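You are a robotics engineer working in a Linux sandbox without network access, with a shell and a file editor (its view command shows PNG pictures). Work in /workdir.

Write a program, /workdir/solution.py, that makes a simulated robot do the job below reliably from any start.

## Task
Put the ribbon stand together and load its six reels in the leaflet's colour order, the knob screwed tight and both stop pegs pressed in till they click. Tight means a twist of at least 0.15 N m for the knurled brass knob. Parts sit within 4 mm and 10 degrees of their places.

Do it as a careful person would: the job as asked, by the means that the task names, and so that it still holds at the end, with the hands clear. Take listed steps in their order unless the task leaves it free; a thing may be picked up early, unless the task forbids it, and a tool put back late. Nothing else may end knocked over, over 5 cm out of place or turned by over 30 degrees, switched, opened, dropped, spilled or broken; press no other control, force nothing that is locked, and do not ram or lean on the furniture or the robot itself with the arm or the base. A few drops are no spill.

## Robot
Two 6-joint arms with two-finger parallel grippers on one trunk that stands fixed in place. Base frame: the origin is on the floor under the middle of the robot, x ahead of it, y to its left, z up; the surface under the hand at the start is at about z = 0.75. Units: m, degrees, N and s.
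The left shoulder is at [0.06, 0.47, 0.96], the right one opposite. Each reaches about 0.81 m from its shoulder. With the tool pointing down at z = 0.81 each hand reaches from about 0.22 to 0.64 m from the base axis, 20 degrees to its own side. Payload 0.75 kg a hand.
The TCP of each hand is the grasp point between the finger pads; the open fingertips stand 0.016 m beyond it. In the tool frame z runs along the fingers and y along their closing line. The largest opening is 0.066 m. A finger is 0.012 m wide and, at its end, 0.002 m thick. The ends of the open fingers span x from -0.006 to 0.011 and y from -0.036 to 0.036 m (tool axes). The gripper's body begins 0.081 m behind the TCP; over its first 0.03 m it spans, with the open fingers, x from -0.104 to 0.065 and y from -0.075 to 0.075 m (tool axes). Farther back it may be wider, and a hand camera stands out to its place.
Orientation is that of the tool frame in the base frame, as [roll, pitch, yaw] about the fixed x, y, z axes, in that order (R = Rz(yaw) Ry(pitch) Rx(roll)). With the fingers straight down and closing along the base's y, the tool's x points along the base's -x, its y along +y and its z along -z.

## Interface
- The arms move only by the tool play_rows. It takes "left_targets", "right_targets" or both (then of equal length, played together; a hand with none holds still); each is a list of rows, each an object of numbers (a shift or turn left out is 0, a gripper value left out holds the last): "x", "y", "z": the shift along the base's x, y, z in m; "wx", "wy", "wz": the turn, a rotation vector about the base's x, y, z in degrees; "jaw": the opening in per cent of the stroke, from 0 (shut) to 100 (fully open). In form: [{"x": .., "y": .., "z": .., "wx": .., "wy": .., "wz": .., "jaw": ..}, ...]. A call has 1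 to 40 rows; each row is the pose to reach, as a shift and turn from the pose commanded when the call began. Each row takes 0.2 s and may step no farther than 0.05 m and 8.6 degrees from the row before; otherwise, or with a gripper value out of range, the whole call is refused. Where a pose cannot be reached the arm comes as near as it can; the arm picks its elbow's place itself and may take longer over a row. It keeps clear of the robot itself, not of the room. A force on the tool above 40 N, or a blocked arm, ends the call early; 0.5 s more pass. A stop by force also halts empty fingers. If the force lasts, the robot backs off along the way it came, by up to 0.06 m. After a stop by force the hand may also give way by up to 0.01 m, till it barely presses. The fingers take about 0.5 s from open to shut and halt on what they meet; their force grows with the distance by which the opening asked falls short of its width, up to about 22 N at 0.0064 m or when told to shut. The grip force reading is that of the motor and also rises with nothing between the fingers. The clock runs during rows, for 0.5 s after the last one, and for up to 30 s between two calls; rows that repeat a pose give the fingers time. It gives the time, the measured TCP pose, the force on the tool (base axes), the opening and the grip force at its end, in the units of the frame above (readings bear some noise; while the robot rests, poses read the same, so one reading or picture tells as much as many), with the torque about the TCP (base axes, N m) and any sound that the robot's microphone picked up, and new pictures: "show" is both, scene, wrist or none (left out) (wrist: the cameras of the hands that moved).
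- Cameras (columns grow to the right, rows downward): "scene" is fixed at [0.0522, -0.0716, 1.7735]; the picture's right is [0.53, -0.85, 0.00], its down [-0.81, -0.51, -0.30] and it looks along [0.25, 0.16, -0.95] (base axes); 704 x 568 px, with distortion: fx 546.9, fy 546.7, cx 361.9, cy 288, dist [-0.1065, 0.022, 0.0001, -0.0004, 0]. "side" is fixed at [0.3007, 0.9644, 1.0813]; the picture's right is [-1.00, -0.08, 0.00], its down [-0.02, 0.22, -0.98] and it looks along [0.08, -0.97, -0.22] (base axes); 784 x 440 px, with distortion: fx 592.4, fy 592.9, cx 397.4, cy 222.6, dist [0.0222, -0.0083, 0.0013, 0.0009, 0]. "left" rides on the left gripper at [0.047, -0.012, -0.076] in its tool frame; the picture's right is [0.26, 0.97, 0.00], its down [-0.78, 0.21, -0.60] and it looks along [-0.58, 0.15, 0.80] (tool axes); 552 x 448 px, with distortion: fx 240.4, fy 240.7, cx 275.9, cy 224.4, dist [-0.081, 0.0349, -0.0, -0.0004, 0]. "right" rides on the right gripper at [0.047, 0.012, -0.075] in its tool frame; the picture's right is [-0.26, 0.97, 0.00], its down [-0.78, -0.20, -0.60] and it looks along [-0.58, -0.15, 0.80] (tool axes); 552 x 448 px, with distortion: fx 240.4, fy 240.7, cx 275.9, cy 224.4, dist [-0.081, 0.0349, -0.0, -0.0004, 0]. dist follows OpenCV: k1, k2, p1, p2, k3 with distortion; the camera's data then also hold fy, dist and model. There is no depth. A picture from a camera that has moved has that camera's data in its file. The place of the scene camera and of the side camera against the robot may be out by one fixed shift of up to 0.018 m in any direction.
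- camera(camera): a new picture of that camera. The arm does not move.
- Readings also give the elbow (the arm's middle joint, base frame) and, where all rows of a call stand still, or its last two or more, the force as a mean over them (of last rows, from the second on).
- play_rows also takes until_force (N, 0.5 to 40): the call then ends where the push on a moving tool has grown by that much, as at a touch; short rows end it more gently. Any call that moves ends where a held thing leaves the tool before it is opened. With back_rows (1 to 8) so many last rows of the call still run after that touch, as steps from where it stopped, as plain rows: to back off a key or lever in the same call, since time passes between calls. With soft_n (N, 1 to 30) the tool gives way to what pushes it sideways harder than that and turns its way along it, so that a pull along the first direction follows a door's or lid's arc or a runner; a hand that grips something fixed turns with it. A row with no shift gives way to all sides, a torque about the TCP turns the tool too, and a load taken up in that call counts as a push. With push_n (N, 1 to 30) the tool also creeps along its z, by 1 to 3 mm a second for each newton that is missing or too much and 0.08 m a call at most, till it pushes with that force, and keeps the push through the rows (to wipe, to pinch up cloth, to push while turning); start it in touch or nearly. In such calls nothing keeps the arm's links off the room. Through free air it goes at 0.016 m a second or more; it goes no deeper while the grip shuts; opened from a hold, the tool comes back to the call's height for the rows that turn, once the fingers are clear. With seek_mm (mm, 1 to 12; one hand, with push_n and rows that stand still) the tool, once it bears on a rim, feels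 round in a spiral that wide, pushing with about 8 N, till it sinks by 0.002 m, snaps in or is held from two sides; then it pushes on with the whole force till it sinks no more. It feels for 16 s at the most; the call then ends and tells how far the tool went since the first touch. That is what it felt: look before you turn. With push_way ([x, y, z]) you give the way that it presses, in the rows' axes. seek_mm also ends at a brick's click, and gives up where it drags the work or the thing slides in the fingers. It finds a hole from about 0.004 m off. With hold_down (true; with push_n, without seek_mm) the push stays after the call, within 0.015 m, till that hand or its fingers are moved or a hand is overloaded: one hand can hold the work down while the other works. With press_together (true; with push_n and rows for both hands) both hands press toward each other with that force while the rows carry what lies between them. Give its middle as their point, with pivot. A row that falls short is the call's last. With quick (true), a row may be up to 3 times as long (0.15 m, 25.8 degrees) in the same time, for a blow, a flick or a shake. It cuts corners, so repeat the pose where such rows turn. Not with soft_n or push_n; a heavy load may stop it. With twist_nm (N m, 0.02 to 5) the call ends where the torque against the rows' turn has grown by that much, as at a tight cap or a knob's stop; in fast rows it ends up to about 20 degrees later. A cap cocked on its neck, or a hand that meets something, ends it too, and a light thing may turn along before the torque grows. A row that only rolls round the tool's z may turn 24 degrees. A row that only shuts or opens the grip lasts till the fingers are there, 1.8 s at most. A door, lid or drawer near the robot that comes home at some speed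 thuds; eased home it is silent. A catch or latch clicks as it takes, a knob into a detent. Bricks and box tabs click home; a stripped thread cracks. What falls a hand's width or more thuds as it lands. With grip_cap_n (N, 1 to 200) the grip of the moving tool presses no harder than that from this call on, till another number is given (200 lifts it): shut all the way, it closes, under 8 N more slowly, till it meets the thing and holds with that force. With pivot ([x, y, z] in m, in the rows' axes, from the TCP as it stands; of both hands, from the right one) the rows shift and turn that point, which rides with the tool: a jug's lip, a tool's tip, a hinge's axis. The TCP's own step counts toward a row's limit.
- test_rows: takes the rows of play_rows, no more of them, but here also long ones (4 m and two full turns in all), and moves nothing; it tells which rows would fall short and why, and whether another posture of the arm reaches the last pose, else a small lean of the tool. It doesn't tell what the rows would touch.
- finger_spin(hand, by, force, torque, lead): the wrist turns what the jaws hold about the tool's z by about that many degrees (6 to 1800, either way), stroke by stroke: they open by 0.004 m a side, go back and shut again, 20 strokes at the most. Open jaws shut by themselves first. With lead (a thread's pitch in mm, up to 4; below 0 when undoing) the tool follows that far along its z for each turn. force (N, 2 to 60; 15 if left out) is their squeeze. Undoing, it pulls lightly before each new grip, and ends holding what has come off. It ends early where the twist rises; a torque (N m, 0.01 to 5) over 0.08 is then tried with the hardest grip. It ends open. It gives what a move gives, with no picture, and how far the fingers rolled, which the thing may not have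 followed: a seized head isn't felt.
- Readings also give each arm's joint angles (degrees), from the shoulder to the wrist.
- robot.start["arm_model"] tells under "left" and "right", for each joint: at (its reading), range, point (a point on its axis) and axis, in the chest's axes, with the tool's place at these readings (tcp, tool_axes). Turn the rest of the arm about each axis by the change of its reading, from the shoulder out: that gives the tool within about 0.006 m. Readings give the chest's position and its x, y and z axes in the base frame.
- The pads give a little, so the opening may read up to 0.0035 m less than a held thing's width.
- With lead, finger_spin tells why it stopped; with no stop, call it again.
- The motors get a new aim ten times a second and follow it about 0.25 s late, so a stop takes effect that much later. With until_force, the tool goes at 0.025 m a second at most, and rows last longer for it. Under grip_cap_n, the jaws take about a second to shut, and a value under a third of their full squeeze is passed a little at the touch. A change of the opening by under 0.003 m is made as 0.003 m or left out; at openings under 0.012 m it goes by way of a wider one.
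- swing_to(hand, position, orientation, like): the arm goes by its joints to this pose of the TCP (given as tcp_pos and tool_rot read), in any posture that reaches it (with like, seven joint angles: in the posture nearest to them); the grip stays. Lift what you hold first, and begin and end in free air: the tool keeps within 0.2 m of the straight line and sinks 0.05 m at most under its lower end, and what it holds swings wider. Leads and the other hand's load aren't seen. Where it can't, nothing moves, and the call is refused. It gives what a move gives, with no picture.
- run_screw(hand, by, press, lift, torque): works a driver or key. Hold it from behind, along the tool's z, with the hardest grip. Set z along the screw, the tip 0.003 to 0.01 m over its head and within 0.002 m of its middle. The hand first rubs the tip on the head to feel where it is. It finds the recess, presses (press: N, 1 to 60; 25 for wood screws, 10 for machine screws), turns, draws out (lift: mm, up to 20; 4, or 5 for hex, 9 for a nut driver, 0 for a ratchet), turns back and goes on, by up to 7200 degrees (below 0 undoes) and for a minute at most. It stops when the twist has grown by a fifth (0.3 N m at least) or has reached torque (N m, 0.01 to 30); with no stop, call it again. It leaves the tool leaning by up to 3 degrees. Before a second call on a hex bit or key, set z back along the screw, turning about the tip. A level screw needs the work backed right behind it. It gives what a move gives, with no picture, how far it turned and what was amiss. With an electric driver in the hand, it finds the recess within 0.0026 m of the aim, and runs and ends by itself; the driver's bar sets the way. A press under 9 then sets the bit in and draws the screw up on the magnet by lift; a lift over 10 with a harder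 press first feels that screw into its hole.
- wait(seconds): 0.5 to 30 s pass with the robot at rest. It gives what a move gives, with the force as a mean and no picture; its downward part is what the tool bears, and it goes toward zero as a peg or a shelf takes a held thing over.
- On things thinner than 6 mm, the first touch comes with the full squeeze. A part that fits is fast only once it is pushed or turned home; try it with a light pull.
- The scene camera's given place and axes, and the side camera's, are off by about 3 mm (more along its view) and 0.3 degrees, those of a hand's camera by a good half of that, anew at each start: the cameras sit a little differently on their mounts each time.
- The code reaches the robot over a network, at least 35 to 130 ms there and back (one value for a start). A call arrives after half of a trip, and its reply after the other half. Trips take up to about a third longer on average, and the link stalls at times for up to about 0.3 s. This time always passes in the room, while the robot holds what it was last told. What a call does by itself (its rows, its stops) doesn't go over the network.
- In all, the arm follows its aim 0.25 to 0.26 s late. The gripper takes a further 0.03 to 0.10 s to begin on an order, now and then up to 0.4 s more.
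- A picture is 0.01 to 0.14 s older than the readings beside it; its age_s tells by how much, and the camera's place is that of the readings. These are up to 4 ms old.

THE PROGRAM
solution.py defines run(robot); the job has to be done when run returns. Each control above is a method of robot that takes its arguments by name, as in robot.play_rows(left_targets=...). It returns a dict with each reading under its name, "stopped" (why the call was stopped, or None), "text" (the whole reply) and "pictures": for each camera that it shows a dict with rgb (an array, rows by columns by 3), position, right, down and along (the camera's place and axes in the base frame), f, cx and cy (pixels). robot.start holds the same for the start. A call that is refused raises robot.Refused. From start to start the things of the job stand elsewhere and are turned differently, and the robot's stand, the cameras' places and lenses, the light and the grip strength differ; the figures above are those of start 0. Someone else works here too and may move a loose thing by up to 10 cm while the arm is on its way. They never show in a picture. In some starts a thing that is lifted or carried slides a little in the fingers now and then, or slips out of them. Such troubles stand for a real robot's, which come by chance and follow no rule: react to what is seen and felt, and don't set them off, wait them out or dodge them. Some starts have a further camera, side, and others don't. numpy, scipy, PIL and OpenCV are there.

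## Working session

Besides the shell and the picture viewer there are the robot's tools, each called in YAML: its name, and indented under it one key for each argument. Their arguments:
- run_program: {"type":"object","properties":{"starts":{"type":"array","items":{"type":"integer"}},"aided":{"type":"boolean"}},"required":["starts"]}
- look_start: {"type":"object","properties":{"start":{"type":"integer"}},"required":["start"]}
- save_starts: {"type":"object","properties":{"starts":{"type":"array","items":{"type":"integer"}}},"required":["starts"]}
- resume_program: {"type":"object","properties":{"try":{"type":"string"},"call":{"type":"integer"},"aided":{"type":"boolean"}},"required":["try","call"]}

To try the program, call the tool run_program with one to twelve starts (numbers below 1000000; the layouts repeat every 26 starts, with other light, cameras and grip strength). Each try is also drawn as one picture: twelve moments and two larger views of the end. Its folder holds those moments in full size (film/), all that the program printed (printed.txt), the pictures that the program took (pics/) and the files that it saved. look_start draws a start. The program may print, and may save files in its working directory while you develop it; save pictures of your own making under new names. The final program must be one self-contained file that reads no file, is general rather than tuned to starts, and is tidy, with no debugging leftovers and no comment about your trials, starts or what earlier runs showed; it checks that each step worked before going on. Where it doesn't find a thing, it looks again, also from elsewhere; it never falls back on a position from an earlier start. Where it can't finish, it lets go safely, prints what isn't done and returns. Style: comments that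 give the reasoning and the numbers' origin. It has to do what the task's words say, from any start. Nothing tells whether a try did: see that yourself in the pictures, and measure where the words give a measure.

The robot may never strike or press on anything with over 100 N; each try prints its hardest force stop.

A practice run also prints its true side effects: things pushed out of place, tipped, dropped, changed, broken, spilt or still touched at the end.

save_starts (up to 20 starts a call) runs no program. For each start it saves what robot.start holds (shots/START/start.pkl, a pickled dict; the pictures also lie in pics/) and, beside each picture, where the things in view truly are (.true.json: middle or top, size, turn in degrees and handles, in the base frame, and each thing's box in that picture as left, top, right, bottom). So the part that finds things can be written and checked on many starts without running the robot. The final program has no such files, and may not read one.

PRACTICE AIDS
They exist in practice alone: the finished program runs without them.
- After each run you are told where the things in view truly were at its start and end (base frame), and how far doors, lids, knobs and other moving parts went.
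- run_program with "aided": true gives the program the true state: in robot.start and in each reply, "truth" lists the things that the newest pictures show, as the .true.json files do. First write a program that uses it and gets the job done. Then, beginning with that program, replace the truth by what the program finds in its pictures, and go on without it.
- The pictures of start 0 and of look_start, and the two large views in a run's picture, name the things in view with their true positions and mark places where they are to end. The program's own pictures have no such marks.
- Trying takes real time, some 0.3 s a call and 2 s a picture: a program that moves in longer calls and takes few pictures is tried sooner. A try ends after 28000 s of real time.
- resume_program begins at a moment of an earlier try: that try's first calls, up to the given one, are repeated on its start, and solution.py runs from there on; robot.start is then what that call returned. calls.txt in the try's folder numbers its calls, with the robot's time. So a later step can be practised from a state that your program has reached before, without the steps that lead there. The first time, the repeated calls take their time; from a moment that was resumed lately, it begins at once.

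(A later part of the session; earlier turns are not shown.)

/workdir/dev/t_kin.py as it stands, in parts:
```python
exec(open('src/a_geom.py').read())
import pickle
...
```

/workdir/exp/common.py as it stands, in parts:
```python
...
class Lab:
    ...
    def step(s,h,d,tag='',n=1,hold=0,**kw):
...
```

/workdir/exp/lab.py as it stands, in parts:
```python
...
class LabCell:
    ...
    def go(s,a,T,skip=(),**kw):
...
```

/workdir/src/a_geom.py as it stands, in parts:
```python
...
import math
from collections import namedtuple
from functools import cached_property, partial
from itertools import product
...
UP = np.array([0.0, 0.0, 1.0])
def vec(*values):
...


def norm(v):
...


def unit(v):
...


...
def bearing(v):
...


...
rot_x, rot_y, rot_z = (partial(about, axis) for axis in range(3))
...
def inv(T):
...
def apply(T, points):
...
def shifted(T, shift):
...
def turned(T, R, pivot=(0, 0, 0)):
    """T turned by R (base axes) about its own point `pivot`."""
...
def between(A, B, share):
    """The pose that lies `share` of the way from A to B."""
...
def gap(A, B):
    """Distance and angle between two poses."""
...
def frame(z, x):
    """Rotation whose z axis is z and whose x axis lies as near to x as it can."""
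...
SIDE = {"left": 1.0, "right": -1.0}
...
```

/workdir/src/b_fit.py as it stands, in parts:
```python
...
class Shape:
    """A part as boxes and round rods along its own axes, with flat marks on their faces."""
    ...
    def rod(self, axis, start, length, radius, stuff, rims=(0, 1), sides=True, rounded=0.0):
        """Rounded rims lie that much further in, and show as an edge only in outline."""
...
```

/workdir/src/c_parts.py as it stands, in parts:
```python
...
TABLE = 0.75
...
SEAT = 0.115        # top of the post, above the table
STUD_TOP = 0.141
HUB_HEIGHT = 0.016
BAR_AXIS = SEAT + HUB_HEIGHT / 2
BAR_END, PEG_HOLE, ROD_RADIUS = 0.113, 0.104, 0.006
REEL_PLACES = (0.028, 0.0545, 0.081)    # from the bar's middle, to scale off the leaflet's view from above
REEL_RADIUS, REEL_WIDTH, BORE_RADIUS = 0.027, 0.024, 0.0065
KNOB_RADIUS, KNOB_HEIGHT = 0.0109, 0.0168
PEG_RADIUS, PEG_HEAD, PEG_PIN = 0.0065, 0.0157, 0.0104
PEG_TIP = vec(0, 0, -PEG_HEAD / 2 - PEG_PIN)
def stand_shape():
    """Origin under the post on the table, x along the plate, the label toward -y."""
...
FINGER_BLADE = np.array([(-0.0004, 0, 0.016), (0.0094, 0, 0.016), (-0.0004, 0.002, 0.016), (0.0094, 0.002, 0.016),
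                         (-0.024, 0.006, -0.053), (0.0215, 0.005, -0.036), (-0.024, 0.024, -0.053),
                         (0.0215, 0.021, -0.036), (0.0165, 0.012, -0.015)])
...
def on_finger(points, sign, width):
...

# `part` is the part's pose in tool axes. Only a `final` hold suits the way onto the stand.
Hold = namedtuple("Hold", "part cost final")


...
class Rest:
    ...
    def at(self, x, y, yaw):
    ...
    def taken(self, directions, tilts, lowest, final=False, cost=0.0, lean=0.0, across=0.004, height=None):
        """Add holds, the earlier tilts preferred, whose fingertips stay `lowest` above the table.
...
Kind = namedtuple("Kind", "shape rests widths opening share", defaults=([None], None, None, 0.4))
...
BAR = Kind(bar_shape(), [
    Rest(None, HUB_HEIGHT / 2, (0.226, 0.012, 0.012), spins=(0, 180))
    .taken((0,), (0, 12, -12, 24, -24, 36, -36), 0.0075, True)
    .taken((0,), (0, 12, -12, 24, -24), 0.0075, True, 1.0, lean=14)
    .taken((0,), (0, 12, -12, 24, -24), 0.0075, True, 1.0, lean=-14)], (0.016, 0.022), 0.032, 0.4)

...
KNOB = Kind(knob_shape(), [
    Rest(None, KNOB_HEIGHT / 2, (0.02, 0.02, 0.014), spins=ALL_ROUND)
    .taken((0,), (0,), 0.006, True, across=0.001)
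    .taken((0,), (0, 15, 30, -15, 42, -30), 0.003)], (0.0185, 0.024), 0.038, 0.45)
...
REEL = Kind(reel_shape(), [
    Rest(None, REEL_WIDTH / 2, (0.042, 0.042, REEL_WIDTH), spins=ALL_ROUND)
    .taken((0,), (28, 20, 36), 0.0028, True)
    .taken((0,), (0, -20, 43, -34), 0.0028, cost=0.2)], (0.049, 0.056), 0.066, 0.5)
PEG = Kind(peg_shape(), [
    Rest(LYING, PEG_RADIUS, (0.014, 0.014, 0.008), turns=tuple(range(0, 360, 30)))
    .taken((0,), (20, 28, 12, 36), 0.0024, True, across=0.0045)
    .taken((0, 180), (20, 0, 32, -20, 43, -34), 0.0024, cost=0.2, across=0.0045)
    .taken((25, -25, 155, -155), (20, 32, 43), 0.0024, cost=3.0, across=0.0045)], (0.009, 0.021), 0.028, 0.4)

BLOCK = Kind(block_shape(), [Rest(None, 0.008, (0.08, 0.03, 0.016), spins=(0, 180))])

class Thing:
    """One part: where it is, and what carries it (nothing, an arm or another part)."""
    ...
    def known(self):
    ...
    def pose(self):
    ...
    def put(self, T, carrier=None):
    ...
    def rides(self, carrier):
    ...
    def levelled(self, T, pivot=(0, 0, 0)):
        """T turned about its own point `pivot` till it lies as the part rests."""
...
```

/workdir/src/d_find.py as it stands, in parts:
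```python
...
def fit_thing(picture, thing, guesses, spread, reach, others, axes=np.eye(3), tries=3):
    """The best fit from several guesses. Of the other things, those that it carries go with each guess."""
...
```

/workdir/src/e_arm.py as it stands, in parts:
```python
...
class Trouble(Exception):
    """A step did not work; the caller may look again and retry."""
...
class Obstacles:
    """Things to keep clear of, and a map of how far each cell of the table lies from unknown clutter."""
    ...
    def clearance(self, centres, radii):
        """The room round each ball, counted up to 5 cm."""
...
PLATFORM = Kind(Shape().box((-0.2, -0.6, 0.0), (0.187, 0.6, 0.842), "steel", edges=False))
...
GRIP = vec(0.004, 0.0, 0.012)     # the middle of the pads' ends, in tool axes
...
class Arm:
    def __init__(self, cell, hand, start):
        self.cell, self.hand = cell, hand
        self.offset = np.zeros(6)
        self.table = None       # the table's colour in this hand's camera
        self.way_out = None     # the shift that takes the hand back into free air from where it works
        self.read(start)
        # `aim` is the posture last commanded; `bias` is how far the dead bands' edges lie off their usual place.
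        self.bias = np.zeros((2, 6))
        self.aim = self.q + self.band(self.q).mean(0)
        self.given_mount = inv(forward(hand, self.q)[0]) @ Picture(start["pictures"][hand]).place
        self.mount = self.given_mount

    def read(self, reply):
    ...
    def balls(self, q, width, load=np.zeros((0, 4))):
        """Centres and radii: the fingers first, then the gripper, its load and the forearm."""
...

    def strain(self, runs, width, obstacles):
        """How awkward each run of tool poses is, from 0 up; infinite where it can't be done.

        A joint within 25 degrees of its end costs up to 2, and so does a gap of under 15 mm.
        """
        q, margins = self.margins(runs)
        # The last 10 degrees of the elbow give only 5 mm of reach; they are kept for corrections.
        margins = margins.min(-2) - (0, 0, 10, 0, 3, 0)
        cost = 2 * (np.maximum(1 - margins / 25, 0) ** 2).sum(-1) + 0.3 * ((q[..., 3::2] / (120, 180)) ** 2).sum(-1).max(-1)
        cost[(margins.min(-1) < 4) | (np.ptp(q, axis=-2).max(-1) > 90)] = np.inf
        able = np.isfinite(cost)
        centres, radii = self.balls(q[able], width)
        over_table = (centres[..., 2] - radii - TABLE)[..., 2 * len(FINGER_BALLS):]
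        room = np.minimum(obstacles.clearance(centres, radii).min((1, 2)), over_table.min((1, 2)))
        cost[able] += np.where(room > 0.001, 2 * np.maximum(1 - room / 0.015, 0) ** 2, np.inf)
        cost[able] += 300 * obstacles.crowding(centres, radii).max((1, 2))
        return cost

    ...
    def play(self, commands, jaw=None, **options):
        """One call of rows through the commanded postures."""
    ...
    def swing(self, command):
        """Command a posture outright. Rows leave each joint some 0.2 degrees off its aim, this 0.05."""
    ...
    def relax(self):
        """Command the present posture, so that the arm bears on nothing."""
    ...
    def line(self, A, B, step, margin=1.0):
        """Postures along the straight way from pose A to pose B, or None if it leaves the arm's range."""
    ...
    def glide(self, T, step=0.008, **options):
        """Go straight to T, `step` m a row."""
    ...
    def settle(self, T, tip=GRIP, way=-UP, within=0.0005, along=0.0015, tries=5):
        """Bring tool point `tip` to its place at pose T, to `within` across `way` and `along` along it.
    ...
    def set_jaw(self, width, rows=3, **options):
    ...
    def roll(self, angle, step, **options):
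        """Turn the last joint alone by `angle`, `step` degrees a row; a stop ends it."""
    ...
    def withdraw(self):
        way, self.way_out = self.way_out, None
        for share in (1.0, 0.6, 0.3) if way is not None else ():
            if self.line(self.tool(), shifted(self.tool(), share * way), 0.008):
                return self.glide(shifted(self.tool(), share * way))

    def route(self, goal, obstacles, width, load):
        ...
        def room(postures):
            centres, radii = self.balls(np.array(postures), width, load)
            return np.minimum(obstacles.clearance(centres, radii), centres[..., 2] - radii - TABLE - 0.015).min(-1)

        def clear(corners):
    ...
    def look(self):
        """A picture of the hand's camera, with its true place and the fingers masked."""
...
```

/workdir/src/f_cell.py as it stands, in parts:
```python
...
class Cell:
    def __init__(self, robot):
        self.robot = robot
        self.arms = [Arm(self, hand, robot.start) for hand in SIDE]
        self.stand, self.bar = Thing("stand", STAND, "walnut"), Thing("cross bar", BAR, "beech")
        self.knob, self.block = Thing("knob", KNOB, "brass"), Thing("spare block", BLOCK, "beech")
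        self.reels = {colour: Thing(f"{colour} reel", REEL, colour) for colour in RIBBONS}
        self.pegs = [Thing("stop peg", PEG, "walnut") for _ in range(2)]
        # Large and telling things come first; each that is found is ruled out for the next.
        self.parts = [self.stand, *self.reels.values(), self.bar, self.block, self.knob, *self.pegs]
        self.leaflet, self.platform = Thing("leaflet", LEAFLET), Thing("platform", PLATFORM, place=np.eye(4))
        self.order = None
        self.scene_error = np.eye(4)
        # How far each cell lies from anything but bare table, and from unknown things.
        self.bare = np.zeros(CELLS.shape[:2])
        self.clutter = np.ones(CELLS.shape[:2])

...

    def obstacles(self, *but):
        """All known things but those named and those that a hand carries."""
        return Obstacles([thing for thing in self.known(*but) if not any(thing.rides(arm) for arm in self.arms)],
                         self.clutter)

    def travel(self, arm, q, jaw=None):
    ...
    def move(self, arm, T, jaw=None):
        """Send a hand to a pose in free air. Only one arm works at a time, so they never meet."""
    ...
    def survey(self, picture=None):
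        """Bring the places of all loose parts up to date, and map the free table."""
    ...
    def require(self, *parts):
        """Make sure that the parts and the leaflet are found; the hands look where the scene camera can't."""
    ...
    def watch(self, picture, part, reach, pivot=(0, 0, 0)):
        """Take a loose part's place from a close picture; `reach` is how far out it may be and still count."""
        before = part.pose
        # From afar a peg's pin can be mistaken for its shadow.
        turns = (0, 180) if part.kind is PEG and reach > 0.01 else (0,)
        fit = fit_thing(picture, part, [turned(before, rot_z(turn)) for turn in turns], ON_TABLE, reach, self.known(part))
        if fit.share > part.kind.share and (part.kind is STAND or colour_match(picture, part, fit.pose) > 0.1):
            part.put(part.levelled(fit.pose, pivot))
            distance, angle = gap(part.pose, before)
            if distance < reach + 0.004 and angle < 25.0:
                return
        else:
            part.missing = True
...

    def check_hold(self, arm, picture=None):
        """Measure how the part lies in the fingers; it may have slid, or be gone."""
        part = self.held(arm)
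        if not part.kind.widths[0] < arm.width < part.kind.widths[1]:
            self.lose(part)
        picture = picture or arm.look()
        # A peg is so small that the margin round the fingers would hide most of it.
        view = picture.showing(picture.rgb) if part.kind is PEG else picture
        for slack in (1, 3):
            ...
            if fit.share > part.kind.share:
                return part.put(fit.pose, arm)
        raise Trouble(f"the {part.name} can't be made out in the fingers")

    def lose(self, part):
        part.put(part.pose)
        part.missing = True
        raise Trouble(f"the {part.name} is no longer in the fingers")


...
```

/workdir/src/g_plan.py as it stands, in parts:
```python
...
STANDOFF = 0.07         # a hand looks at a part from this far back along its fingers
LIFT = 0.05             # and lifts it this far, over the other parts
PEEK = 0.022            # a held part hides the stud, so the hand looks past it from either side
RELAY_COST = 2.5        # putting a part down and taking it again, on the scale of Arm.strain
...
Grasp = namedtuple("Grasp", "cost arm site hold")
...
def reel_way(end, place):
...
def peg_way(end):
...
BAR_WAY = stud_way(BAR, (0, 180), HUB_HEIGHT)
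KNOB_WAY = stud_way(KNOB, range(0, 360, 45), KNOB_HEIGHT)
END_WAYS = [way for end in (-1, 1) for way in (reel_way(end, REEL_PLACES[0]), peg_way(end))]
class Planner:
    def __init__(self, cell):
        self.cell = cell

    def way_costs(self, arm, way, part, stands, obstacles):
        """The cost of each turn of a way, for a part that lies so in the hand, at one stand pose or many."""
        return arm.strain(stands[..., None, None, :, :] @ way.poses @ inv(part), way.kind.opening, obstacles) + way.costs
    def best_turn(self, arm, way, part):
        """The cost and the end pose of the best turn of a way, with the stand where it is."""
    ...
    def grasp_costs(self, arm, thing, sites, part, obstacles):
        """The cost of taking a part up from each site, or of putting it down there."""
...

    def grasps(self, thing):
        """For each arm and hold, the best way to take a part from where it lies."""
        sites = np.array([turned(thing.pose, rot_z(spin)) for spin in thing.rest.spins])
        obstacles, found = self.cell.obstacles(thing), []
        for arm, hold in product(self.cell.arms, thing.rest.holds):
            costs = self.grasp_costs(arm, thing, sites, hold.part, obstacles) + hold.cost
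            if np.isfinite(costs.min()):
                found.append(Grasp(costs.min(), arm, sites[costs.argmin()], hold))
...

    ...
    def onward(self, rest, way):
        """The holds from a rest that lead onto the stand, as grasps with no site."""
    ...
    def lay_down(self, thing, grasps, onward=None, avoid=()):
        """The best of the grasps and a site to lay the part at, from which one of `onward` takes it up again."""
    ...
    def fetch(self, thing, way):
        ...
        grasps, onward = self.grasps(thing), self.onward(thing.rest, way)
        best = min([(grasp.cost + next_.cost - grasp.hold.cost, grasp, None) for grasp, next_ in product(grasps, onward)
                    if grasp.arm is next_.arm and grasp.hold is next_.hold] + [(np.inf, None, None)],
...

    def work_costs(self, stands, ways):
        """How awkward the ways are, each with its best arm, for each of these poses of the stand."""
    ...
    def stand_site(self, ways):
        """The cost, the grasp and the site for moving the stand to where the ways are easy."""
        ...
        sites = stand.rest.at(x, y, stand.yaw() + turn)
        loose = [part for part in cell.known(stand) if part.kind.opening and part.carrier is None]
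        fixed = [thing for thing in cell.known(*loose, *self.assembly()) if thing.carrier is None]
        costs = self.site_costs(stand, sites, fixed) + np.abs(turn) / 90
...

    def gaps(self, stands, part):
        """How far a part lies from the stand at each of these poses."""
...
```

```bash
cd /workdir; python3 - <<'E'
import re
def sub(f,a,b,n=1):
    s=open(f).read(); assert s.count(a)>=1,(f,a); open(f,'w').write(s.replace(a,b) if n==0 else s.replace(a,b,n))
sub('src/a_geom.py','from collections import namedtuple','from collections import Counter, namedtuple')
# lean holds only for a relay
sub('src/c_parts.py','''    .taken((0,), (0, 12, -12, 24, -24), 0.0075, True, 1.0, lean=14)
    .taken((0,), (0, 12, -12, 24, -24), 0.0075, True, 1.0, lean=-14)], (0.016, 0.022), 0.032, 0.4)''',
'''    .taken((0,), (0, 12, -12, 24, -24), 0.005, cost=0.5, lean=14)
    .taken((0,), (0, 12, -12, 24, -24), 0.005, cost=0.5, lean=-14)], (0.016, 0.024), 0.032, 0.4)''')
sub('src/c_parts.py','''BLOCK = Kind(''','''# The room that the stand takes once it is loaded.
LOADED = Kind(stand_shape().rod(0, (-BAR_END, 0, BAR_AXIS), 2 * BAR_END, REEL_RADIUS, "card"))

BLOCK = Kind(''')
sub('src/e_arm.py','''        self.way_out = None     # the shift that takes the hand back into free air from where it works''',
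'''        self.way_out = None     # the pose in free air that the hand can go straight back to from its work''')
sub('src/e_arm.py','''        way, self.way_out = self.way_out, None
        for share in (1.0, 0.6, 0.3) if way is not None else ():
            if self.line(self.tool(), shifted(self.tool(), share * way), 0.008):
                return self.glide(shifted(self.tool(), share * way))
''','''        way_out, self.way_out = self.way_out, None
        for share in (1.0, 0.6, 0.3) if way_out is not None else ():
            if self.line(self.pose, between(self.pose, way_out, share), 0.008):
                return self.glide(between(self.pose, way_out, share))
''')
sub('src/e_arm.py','''        room = np.minimum(obstacles.clearance(centres, radii).min((1, 2)), over_table.min((1, 2)))
''','''        room = np.minimum(obstacles.clearance(centres, radii).min((1, 2)), over_table.min((1, 2)))
        room = np.minimum(room, self.off_platform(q[able], width).min(1))
''')
sub('src/e_arm.py','''    def strain(self''','''    def off_platform(self, q, width):
        """The room to the platform as the robot reckons it, which is without the offsets."""
        centres, radii = self.balls(q - self.offset, width)
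        return (PLATFORM.shape.distance(centres) - radii).min(-1)

    def strain(self''')
sub('src/e_arm.py','''            return np.minimum(obstacles.clearance(centres, radii), centres[..., 2] - radii - TABLE - 0.015).min(-1)
''','''            least = np.minimum(obstacles.clearance(centres, radii), centres[..., 2] - radii - TABLE - 0.015).min(-1)
            return np.minimum(least, self.off_platform(np.array(postures), width))
''')
sub('src/f_cell.py','''            if distance < reach + 0.004 and angle < 25.0:''','''            if distance < reach / 2 + 0.004 and angle < 25.0:''')
sub('src/f_cell.py','''        """Take a loose part's place from a close picture; `reach` is how far out it may be and still count."""''',
'''        """Take a loose part's place from a close picture, seeking it as far as `reach`; a plan bears half of that."""''')
sub('src/f_cell.py','''    def check_hold(self, arm, picture=None):
        """Measure how the part lies in the fingers; it may have slid, or be gone."""
        part = self.held(arm)
        if not part.kind.widths[0] < arm.width < part.kind.widths[1]:
            self.lose(part)
        picture = picture or arm.look()
''','''    def check_grip(self, arm):
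        part = self.held(arm)
        if not part.kind.widths[0] < arm.width < part.kind.widths[1]:
            part.put(part.pose)
            part.missing = True
            raise Trouble(f"the {part.name} is not in the fingers")

    def measure_hold(self, arm, picture):
        """Find how the part lies in the fingers, since it may slide; tells whether the picture shows it."""
        self.check_grip(arm)
        part = self.held(arm)
''')
sub('src/f_cell.py','''                return part.put(fit.pose, arm)
        raise Trouble(f"the {part.name} can't be made out in the fingers")

    def lose(self, part):
        part.put(part.pose)
        part.missing = True
        raise Trouble(f"the {part.name} is no longer in the fingers")
''','''                part.put(fit.pose, arm)
                return True
        return False
''')
sub('src/g_plan.py','''        self.cell = cell

    def way_costs''','''        self.cell = cell
        self.failures = Counter()       # a grasp that has failed gives way to the next best

    def way_costs''')
sub('src/g_plan.py','''    def grasps(self, thing):
        """For each arm and hold, the best way to take a part from where it lies."""
        sites = np.array([turned(thing.pose, rot_z(spin)) for spin in thing.rest.spins])
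        obstacles, found = self.cell.obstacles(thing), []
        for arm, hold in product(self.cell.arms, thing.rest.holds):
            costs = self.grasp_costs(arm, thing, sites, hold.part, obstacles) + hold.cost
''','''    def grasps(self, thing, avoid=()):
        """For each arm and hold, the best way to take a part from where it lies."""
        sites = np.array([turned(thing.pose, rot_z(spin)) for spin in thing.rest.spins])
        obstacles, found = self.cell.obstacles(thing, also=avoid), []
        for arm, hold in product(self.cell.arms, thing.rest.holds):
            costs = self.grasp_costs(arm, thing, sites, hold.part, obstacles) + hold.cost
            costs += 0.7 * self.failures[thing, arm, id(hold)]
''')
sub('src/f_cell.py','''    def obstacles(self, *but):
        """All known things but those named and those that a hand carries."""
        return Obstacles([thing for thing in self.known(*but) if not any(thing.rides(arm) for arm in self.arms)],
                         self.clutter)
''','''    def obstacles(self, *but, also=()):
        """All known things but those named and those that a hand carries."""
        return Obstacles([thing for thing in (*self.known(*but), *also) if not any(map(thing.rides, self.arms))],
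                         self.clutter)

    def loose(self):
        """The parts that lie on the table and are still to go on the stand."""
        return [part for part in self.known(self.stand) if part.kind.opening and part.carrier is None]
''')
sub('src/g_plan.py','''        loose = [part for part in cell.known(stand) if part.kind.opening and part.carrier is None]
''','''        loose = cell.loose()
''')
sub('src/g_plan.py','''        best = min([(grasp.cost + next_.cost - grasp.hold.cost''','''        best = min([(grasp.cost + next_.cost - grasp.hold.cost''')
E
cat > src/h_hand.py <<'E'
# ---------------------------------------------------------------------------
# Handling: taking parts up, laying them down, and moving the stand.
# ---------------------------------------------------------------------------
class Handler:
    def __init__(self, cell):
        self.cell, self.planner = cell, Planner(cell)

    def pick(self, part, grasp):
        """Come in along the fingers, looking twice on the way, grip the part and lift it."""
        cell, arm, held = self.cell, grasp.arm, grasp.hold.part
        middle = apply(inv(held), GRIP) * UP        # the point of the part's axis between the pads

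        def tool(back):
            return part.pose @ inv(held) @ pose(None, (0, 0, -back))

        part.put(grasp.site)
        self.planner.failures[part, arm, id(grasp.hold)] += 1
        cell.move(arm, tool(STANDOFF), part.kind.opening)
        arm.way_out = arm.pose
        for back, reach in ((0.03, 0.02), (0.0, 0.004)):
            cell.watch(arm.look(), part, reach, middle)
            arm.settle(tool(back), way=arm.pose[:3, 2], within=0.001, tries=3)
            if gap(arm.pose, tool(back))[0] > 0.005:
                raise Trouble(f"the {arm.hand} hand does not get to the {part.name}")
        arm.set_jaw(0.0, 4)
        # The pads centre the part and square it.
        shift = (apply(inv(arm.pose) @ part.pose, middle) - apply(held, middle)) * (1, 0, 1)
        part.put(arm.pose @ shifted(held, shift), arm)
        cell.check_grip(arm)
        arm.way_out = shifted(arm.pose, LIFT * UP)
        arm.withdraw()
        cell.measure_hold(arm, arm.look())
        self.planner.failures[part, arm, id(grasp.hold)] -= 1

    def put_down(self, arm, site):
        """Lower the held part at a site till the table bears it, and let go."""
        cell, part = self.cell, self.cell.held(arm)

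        def tool(up):
            T = site @ inv(part.local)
            tips = np.vstack([apply(T, on_finger(FINGER_BLADE, sign, arm.width)) for sign in (-1, 1)])
            return shifted(T, (up + max(0.0, TABLE + 0.002 - tips[:, 2].min())) * UP)

        cell.move(arm, tool(LIFT))
        cell.measure_hold(arm, arm.look())
        arm.way_out = arm.pose
        arm.glide(tool(0.01), rest=0)
        # The table's height is known to some 1.5 mm, and the soft arm takes up that much.
        arm.glide(tool(-0.0015), 0.003)
        arm.relax()
        part.put(part.levelled(shifted(part.pose, (site[2, 3] - part.pose[2, 3]) * UP)))
        self.let_go(arm, part.kind.opening, arm.pose @ pose(None, (0, 0, -STANDOFF)))

    def let_go(self, arm, opening, way_out):
        arm.way_out = way_out
        arm.set_jaw(opening)
        arm.withdraw()

    def set_down(self, arm, onward=None):
        """Find a site for the held part, as it lies in the fingers now, and put it there."""
        part = self.cell.held(arm)
        for held, next_ in product((part.local, part.rest.holds[0].part), (onward, None)):
            _, _, site = self.planner.lay_down(part, [Grasp(0.0, arm, None, Hold(held, 0.0, False))], next_)
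            if site is not None:
                part.put(arm.pose @ held, arm)
                return self.put_down(arm, site)
        raise Trouble(f"there is no room for the {part.name}")

    def lay_aside(self, part, avoid):
        """Move a part to where it can still be taken when something stands as `avoid` says."""
        _, grasp, site = self.planner.lay_down(part, self.planner.grasps(part), avoid=avoid)
        if grasp is None:
            raise Trouble(f"the {part.name} can't be moved out of the way")
        self.pick(part, grasp)
        self.put_down(grasp.arm, site)
        self.cell.survey()

    def fetch(self, part, way):
        """Get the part into a hand so that it can go its way; gives the arm and the turn that suits the way best.

        No hand reaches all of the table and both ends of the bar, so the part may be handed over by way of the table.
        """
        cell, planner = self.cell, self.planner
        for _ in range(4):
            if part.carrier is None:
                cell.require(part)
                _, grasp, site = planner.fetch(part, way)
                if grasp is None:
                    self.free(part)
                    continue
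                self.pick(part, grasp)
                if site is not None:
                    self.put_down(grasp.arm, site)
                    cell.survey()
                    continue
            arm = part.carrier
            cost, end = planner.best_turn(arm, way, part.local)
            if np.isfinite(cost) and any(hold.final and way.kind.suits(part.local, hold.part) for hold in part.rest.holds):
                return arm, end[:3, :3]
            self.set_down(arm, planner.onward(part.rest, way))
            cell.survey()
        raise Trouble(f"no hand gets a good hold of the {part.name}")

    def free(self, part):
        """Clear away the nearest neighbour of a part that no hand can get at."""
        room = Thing("room", Kind(Shape().rod(2, (0, 0, 0), 0.02, 0.07, "card")), place=pose(None, part.pose[:3, 3]))
        near = [(other.shape.distance(apply(inv(other.pose), part.pose[:3, 3])), other)
                for other in self.cell.loose() if other is not part and self.planner.grasps(other)]
        distance, other = min(near, key=lambda entry: entry[0], default=(np.inf, None))
        if distance > 0.1:
            raise Trouble(f"no hand can get at the {part.name}")
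        self.lay_aside(other, [room])

    def place_stand(self, ways, bearable):
        """Carry the stand to where the ways are easy, if they cost more than `bearable` where it is."""
        cell, planner, stand = self.cell, self.planner, self.cell.stand
        for _ in range(8):
            cell.require(stand)
            cost = planner.work_costs(stand.pose[None], ways)[0]
            if cost <= bearable:
                return
            _, grasp, site = planner.stand_site(ways)
            if grasp is None or planner.work_costs(site[None], ways)[0] > cost - 1.0:
                break
            in_way = [part for part in cell.loose() if planner.gaps(site, part) < 0.012]
            if in_way:
                self.lay_aside(in_way[0], [Thing("room", LOADED, place=site)])
            else:
                self.pick(stand, grasp)
                self.put_down(grasp.arm, site)
                cell.survey()
        if not np.isfinite(cost):
            raise Trouble("the stand can't be brought within reach of both hands")

    def clear_round_stand(self):
        """Move the parts that would be hard to get at once the stand is loaded."""
        room = [Thing("room", LOADED, place=self.cell.stand.pose)]
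        for part in self.cell.loose():
            now, later = (min([grasp.cost for grasp in self.planner.grasps(part, avoid)] + [np.inf]) for avoid in ((), room))
            if later > now + RELAY_COST:
                self.lay_aside(part, room)


E
cat > src/i_job.py <<'E'
# ---------------------------------------------------------------------------
# The job, in the leaflet's steps. Each step may be begun again after trouble.
# ---------------------------------------------------------------------------
Step = namedtuple("Step", "name way work")
PUSHING_TIP = vec(0.0094, 0, 0.016)     # the fingertips' edge that leads when the tilted hand pushes a reel
KNOB_IN_HAND = vec(0, 0, 0.0135)        # this leaves 6 mm between the fingertips and the hub
KNOB_SEATED = SEAT + HUB_HEIGHT + KNOB_HEIGHT / 2
# The wrist's own friction reads up to 0.08 N m; a reading this much over 0.15 is surely tight.
TIGHT = 0.24


class Job(Handler):
    def steps(self):
        order = self.cell.order
        steps = [Step("cross bar", BAR_WAY, self.fit_bar), Step("knob", KNOB_WAY, self.fit_knob)]
        for (k, place), end in product(enumerate(REEL_PLACES), (-1, 1)):
            reel = self.cell.reels[order[3 + k] if end > 0 else order[2 - k]]
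            steps.append(Step(reel.name, reel_way(end, place), partial(self.load_reel, reel, end, place)))
        return steps + [Step(f"{name} stop peg", peg_way(end), partial(self.press_peg, end))
                        for name, end in (("first", -1), ("second", 1))]

    def sight(self, arm, reach, pivot):
        """Measure the held part and the stand in one picture, so that the arm's own error drops out."""
        cell, picture = self.cell, arm.look()
        if cell.held(arm) and not cell.measure_hold(arm, picture):
            raise Trouble(f"the {cell.held(arm).name} can't be made out in the fingers")
        cell.watch(picture, cell.stand, reach, pivot)
        return picture

    def sight_end(self, arm, reach, end):
        """Like sight, and then go by the bar's end itself, which is nearer and what matters."""
        cell, bar, point = self.cell, self.cell.bar, vec(end * PEG_HOLE, 0, 0)
        picture = self.sight(arm, reach, point + BAR_AXIS * UP)
        fit = fit_thing(picture, bar, [bar.pose], vec(0.1, 0.2, 1.0, 0.003, 0.003, 0.0015), 0.0, cell.known(bar),
                        bar.pose[:3, :3])
        if fit.share > bar.kind.share:
            cell.stand.put(shifted(cell.stand.pose, apply(fit.pose, point) - apply(bar.pose, point)))
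        return picture

    def seen_on_stand(self, picture, part, spread, reach=0.0):
        """Where the picture shows a part that sits on the stand, in the stand's axes."""
        stand = self.cell.stand
        fit = fit_thing(picture, part, [part.pose], spread, reach, self.cell.known(part), stand.pose[:3, :3])
        if fit.share < part.kind.share:
            raise Trouble(f"the {part.name} can't be made out on the stand")
        return inv(stand.pose) @ fit.pose

    def advance(self, arm, T, slack):
        """Go slowly to T; a hand that falls short by more than `slack` has met something."""
        way = unit(T[:3, 3] - arm.pose[:3, 3])
        arm.glide(T, 0.003)
        if (T[:3, 3] - arm.pose[:3, 3]) @ way > slack:
            raise Trouble(f"the {self.cell.held(arm).name} does not go on")

    # -- Bar and knob -------------------------------------------------------
    def over_stud(self, arm, turn, height):
        """Bring the held part's hole 4 mm over the stud. Gives the hand's pose for any height of its underside."""
        cell, stand, part = self.cell, self.cell.stand, self.cell.held(arm)
        top = STUD_TOP * UP

        def tool(up, aside=0.0):
            return stand.pose @ pose(turn, top + turn @ (0, aside, height / 2 + up)) @ inv(part.local)

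        cell.move(arm, tool(0.03))
        arm.way_out = arm.pose
        self.sight(arm, 0.02, top)
        peeks = []
        for aside in (PEEK, -PEEK):
            arm.glide(tool(0.012, aside))
            self.sight(arm, 0.004, top)
            peeks.append(stand.pose)
        stand.put(between(*peeks, 0.5))
        arm.settle(tool(0.004), part.local[:3, 3], within=0.0004)
        return tool

    def fit_bar(self):
        cell, bar = self.cell, self.cell.bar
        arm, turn = self.fetch(bar, BAR_WAY)
        tool = self.over_stud(arm, turn, HUB_HEIGHT)
        self.advance(arm, tool(-0.007), 0.004)
        # Let go any higher, the bar cocks on the stud; so it is pressed onto its seat between the cheeks.
        self.advance(arm, tool(SEAT - STUD_TOP - 0.003), 0.006)
        self.sight(arm, 0.004, STUD_TOP * UP)
        if norm((inv(cell.stand.pose) @ bar.pose)[:3, 3] - BAR_AXIS * UP) > 0.0035:
            raise Trouble("the cross bar does not reach its seat")
        arm.relax()
        bar.put(cell.stand.pose @ pose(None, BAR_AXIS * UP), cell.stand)
        self.let_go(arm, BAR.opening, tool(0.03))

    def fit_knob(self):
        cell, stand, knob = self.cell, self.cell.stand, self.cell.knob
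        if knob.carrier is stand:
            arm = min(cell.arms, key=lambda arm: self.planner.best_turn(arm, KNOB_WAY, knob.rest.holds[0].part)[0])
            end = self.planner.best_turn(arm, KNOB_WAY, knob.rest.holds[0].part)[1]
            cell.move(arm, shifted(stand.pose @ end @ inv(knob.rest.holds[0].part), 0.04 * UP), KNOB.opening)
            arm.way_out = arm.pose
            self.sight(arm, 0.02, STUD_TOP * UP)
        else:
            arm, turn = self.fetch(knob, KNOB_WAY)
            # The knob comes to rest with 4 mm of the stud inside it.
            self.advance(arm, self.over_stud(arm, turn, KNOB_HEIGHT)(-0.006), 0.005)
            self.sight(arm, 0.004, STUD_TOP * UP)
            place = (inv(stand.pose) @ knob.pose)[:3, 3]
            if norm(place[:2]) > 0.002 or place[2] > STUD_TOP + KNOB_HEIGHT / 2 - 0.0015:
                raise Trouble("the knob does not go onto the stud")
            self.stroke(arm)
            arm.relax()
            knob.put(stand.pose @ pose(None, place * UP), stand)
        # It takes a little over six turns of 1 mm, and a stroke is nine tenths of a turn.
        for _ in range(12):
            self.regrip(arm)
            if self.stroke(arm) and self.tighten(arm):
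                break
            arm.relax()
        else:
            raise Trouble("the knob does not come tight")
        arm.relax()
        self.let_go(arm, KNOB.opening, shifted(arm.pose, 0.04 * UP))
        picture = self.sight(arm, 0.01, STUD_TOP * UP)
        if self.seen_on_stand(picture, knob, vec(1, 1, 1, 0.0005, 0.0005, 0.003))[2, 3] > KNOB_SEATED + 0.003:
            raise Trouble("the knob has stopped above the bar")
        knob.put(stand.pose @ pose(None, KNOB_SEATED * UP), stand)
        # The bar had 2.5 degrees of play between the cheeks; now it is fast.
        seen = self.seen_on_stand(picture, cell.bar, vec(0.2, 0.2, 2.0, 0.002, 0.002, 0.002))
        cell.bar.put(stand.pose @ pose(rot_z(bearing(seen[:3, 0])), BAR_AXIS * UP), stand)

    def regrip(self, arm):
        """Open, roll the wrist back to the start of its range, and shut again with the knob on the roll's axis."""
        cell, knob = self.cell, self.cell.knob
        arm.set_jaw(0.033)
        arm.roll(165 * SIDE[arm.hand] - arm.aim[5], 20)
        for _ in range(2):
            fit = fit_thing(arm.look(), knob, [knob.pose], vec(1, 1, 1, 0.003, 0.003, 0.001), 0.004, cell.known(knob))
            if fit.share < KNOB.share:
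                raise Trouble("the knob can't be made out on the stand")
            cell.stand.put(shifted(cell.stand.pose, fit.pose[:3, 3] - knob.pose[:3, 3]))
            R = frame(-UP, arm.pose[:3, 0])
            T = pose(R, knob.pose[:3, 3] - R @ KNOB_IN_HAND)
            far = gap(arm.pose, T)[0] > 0.004
            arm.settle(T, KNOB_IN_HAND, tries=3)
            if not far:
                break
        arm.way_out = shifted(arm.pose, 0.04 * UP)
        arm.set_jaw(0.0)
        if not KNOB.widths[0] < arm.width < KNOB.widths[1]:
            raise Trouble("the fingers miss the knob")

    def stroke(self, arm):
        """Roll clockwise to the end of the wrist's range; tells whether the twist rose on the way.

        Left to itself the stand would turn at 0.12 N m, so the hand presses it down. The calls
        are short because fingers that slip on by 70 degrees squeeze the knob out.
        """
        knob, sense = self.cell.knob, -SIDE[arm.hand]
        while sense * arm.aim[5] < 155:
            angle = min(40.0, 160 - sense * arm.aim[5])
            reply = arm.roll(sense * angle, 10, push_n=10, twist_nm=0.1)
            if knob.carrier is self.cell.stand:
                knob.local = pose(None, max(KNOB_SEATED, knob.local[2, 3] - 0.001 * angle / 360) * UP)
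            if reply["stopped"] or arm.torque[2] > 0.15:
                return True
        return False

    def tighten(self, arm):
        """The stop is stiff: a few degrees more must bring the twist, or else it wasn't the stop."""
        for _ in range(5):
            arm.roll(-SIDE[arm.hand] * 3.0, 1.5, push_n=12)
            if arm.torque[2] >= TIGHT:
                return True
        return False

    # -- Reels --------------------------------------------------------------
    def load_reel(self, reel, end, place):
        cell, bar, way = self.cell, self.cell.bar, reel_way(end, place)
        if reel.carrier is bar:
            held = reel.rest.holds[0].part
            arm = min(cell.arms, key=lambda arm: self.planner.best_turn(arm, way, held)[0])
            turn = self.planner.best_turn(arm, way, held)[1][:3, :3]
        else:
            arm, turn = self.fetch(reel, way)
            self.thread_reel(arm, turn, end)
            held = reel.local
            reel.put(bar.pose @ pose(turn, (inv(bar.pose) @ reel.pose)[:3, 3] * (1, 0, 0)), bar)
            arm.set_jaw(REEL.opening)
        self.push_reel(arm, reel, turn @ held[:3, :3].T, end, place)

    def thread_reel(self, arm, turn, end):
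        """The bar's chamfer takes up 2.8 mm. The reel goes on till its outer face is 11 mm past the bar's end."""
        cell, reel = self.cell, self.cell.held(arm)

        def tool(x):
            return cell.bar.pose @ pose(turn, (end * x, 0, 0)) @ inv(reel.local)

        cell.move(arm, tool(0.16))
        arm.way_out = arm.pose
        self.sight_end(arm, 0.02, end)
        for _ in range(3):
            arm.settle(tool(0.132), reel.local[:3, 3], -end * cell.bar.pose[:3, 0], within=0.0007, tries=3)
            self.sight_end(arm, 0.004, end)
            if norm((inv(cell.bar.pose) @ reel.pose)[1:3, 3]) < 0.0012:
                break
        self.advance(arm, tool(0.112), 0.004)
        self.advance(arm, tool(0.090), 0.004)
        self.sight_end(arm, 0.004, end)
        if norm((inv(cell.bar.pose) @ reel.pose)[:3, 3] - (end * 0.090, 0, 0)) > 0.005:
            raise Trouble(f"the {reel.name} does not go onto the bar")
        arm.relax()

    def push_reel(self, arm, reel, turn, end, place):
        """With the fingertips astride the bar, push the reel to its place; it can't be drawn back, so in stages."""
        cell, bar = self.cell, self.cell.bar

        def tool(x):
            """The hand that touches a reel whose middle is at x."""
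            return bar.pose @ pose(turn, (end * (x + REEL_WIDTH / 2), 0, 0) - turn @ PUSHING_TIP)

        def measure():
            picture = self.sight(arm, 0.006, vec(end * place, 0, BAR_AXIS))
            x = self.seen_on_stand(picture, reel, vec(2, 2, 2, 0.005, 0.002, 0.001), 0.004)[0, 3]
            reel.local = pose(reel.local[:3, :3], (x, 0, 0))
            return end * x

        if arm.way_out is None:
            cell.move(arm, tool(0.125), 0.024)
            self.sight_end(arm, 0.02, end)
        arm.way_out = tool(0.125)
        arm.glide(tool(end * reel.local[0, 3] + 0.015))
        arm.set_jaw(0.024)
        for goal in (place + 0.006, place, place):
            if measure() > goal + 0.002:
                arm.glide(tool(goal), 0.004)
                reel.local = pose(reel.local[:3, :3], (end * goal, 0, 0))
        miss = measure() - place
        arm.withdraw()
        if miss > 0.003:
            raise Trouble(f"the {reel.name} stops {1000 * miss:.0f} mm short of its place")

    # -- Pegs ---------------------------------------------------------------
    def press_peg(self, end):
        cell, bar, way = self.cell, self.cell.bar, peg_way(end)
        pegs = [peg for peg in cell.pegs if peg.carrier is not bar]
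        peg = min(pegs, key=lambda peg: -np.inf if peg.carrier else self.planner.fetch(peg, way)[0] if peg.known else np.inf)
        arm, turn = self.fetch(peg, way)
        hole = vec(end * PEG_HOLE, 0, ROD_RADIUS)

        def tool(up, out=0.0):
            return bar.pose @ pose(turn, hole + (end * out, 0, up) - PEG_TIP) @ inv(peg.local)

        def tip_miss():
            return apply(inv(bar.pose) @ peg.pose, PEG_TIP) - hole

        cell.move(arm, tool(0.015, 0.02))
        arm.way_out = arm.pose
        self.sight_end(arm, 0.02, end)
        arm.settle(tool(0.006), apply(peg.local, PEG_TIP), tries=2)
        arm.way_out = tool(0.015)
        for _ in range(4):
            self.sight_end(arm, 0.004, end)
            tip = apply(peg.local, PEG_TIP)
            arm.settle(tool(0.002), tip, within=0.0003)
            # The hole's mouth takes up 1.8 mm, and the pin sinks 3 mm before it meets the catch.
            arm.swing(arm.aim + arm.stroke(tool(0.002), tip, -UP, 0.006))
            self.sight_end(arm, 0.004, end)
            if norm(tip_miss()[:2]) < 0.0016 and tip_miss()[2] < -0.001:
                break
            arm.glide(tool(0.006), 0.003)
        else:
            raise Trouble("the stop peg does not find its hole")
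        # It snaps at about 15 N; from 25 N on the stand would tip.
        for push in (12, 16, 20, 24):
            if "snap" in arm.play([arm.aim] * 8, push_n=push, push_way=[0, 0, -1])["text"]:
                break
        else:
            raise Trouble("the stop peg does not click")
        arm.relax()
        way_out = tool(0.01, 0.03)
        peg.put(bar.pose @ pose(turn, hole + PEG_HEAD / 2 * UP), bar)
        self.let_go(arm, PEG.opening, way_out)

    # -- Going through the steps --------------------------------------------
    def recover(self):
        """Take the hands back into free air; fingers that shouldn't hold anything open first."""
        for arm in self.cell.arms:
            if self.cell.held(arm):
                with suppress(Trouble):
                    self.cell.check_grip(arm)
            with suppress(Trouble):
                if arm.way_out is not None:
                    arm.relax()
                    if not self.cell.held(arm):
                        arm.set_jaw(arm.width + 0.012)
                    arm.withdraw()

    def attempt(self, name, work, tries=7):
        for _ in range(tries):
            try:
                return work()
            except Trouble as trouble:
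                print(f"{name}: {trouble}")
                self.recover()
        raise Trouble(f"gave up at: {name}")

    def prepare(self, steps):
        """Look at the table afresh and see that the stand stands well for the steps that are left."""
        cell = self.cell
        cell.survey()
        cell.require(cell.stand)
        ways, bare = [step.way for step in steps], cell.bar.carrier is not cell.stand
        awkward = self.planner.work_costs(cell.stand.pose[None], ways if bare else ways[:1])[0] > (4.0 if bare else 20.0)
        for arm in cell.arms:
            part = cell.held(arm)
            if part and (awkward or part.kind is not steps[0].way.kind or part.kind is REEL and part.name != steps[0].name):
                self.set_down(arm)
                cell.survey()
        if awkward:
            self.place_stand([BAR_WAY, KNOB_WAY] * bare + END_WAYS, 4.0)
        if bare and not any(map(cell.held, cell.arms)):
            self.clear_round_stand()

    def do(self, steps):
        self.prepare(steps)
        steps[0].work()

    def finish(self):
        """Lay down whatever a hand still holds, and take the hands clear."""
        for arm in self.cell.arms:
            if self.cell.held(arm):
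                self.attempt("letting go", partial(self.set_down, arm), 3)
        for arm in self.cell.arms:
            self.attempt("parking", partial(self.cell.park, arm), 3)


E
cat > src/z_main.py <<'E'
def run(robot):
    job, steps = Job(Cell(robot)), None
    try:
        job.attempt("finding the arms' errors", job.cell.calibrate, 3)
        job.attempt("reading the leaflet", job.cell.require, 2)
        steps = job.steps()
        while steps:
            job.attempt(steps[0].name, partial(job.do, steps))
            steps.pop(0)
    except Trouble as trouble:
        print(trouble)
    with suppress(Trouble):
        job.finish()
    if steps == []:
        print("Done: the stand is together, loaded and pegged.")
    else:
        print("Not done:", ", ".join(step.name for step in steps) if steps else "all of the job")
E
python3 - <<'E'
def sub(f,a,b,n=1):
    s=open(f).read(); assert s.count(a)>=1,(f,a); open(f,'w').write(s.replace(a,b,n))
sub('/workdir/src/a_geom.py','from functools import','from contextlib import suppress\nfrom functools import')
sub('/workdir/src/h_hand.py','''            if np.isfinite(cost) and any(hold.final and way.kind.suits(part.local, hold.part) for hold in part.rest.holds):
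''','''            if np.isfinite(cost) and any(hold.final and hold.near(part.local) for hold in part.rest.holds):
''')
sub('/workdir/src/c_parts.py','''# `part` is the part's pose in tool axes. Only a `final` hold suits the way onto the stand.
Hold = namedtuple("Hold", "part cost final")
''','''
class Hold(namedtuple("Hold", "part cost final")):
    """`part` is the part's pose in tool axes. Only a `final` hold suits the way onto the stand."""

    def near(self, part):
        distance, angle = gap(self.part, part)
        return distance < 0.005 and angle < 8.0
''')
E
cat runs/029_start27/calls.txt | head -12; grep -n "torque" runs/021_start24/printed.txt | head -2
```

```text
1 4.6 s play_rows
2 8.7 s play_rows
3 8.7 s camera
4 12.3 s play_rows
5 12.4 s camera
6 15.0 s play_rows
7 15.1 s camera
8 20.0 s play_rows
9 21.8 s play_rows
10 21.9 s camera
11 25.3 s play_rows
12 25.4 s camera
```

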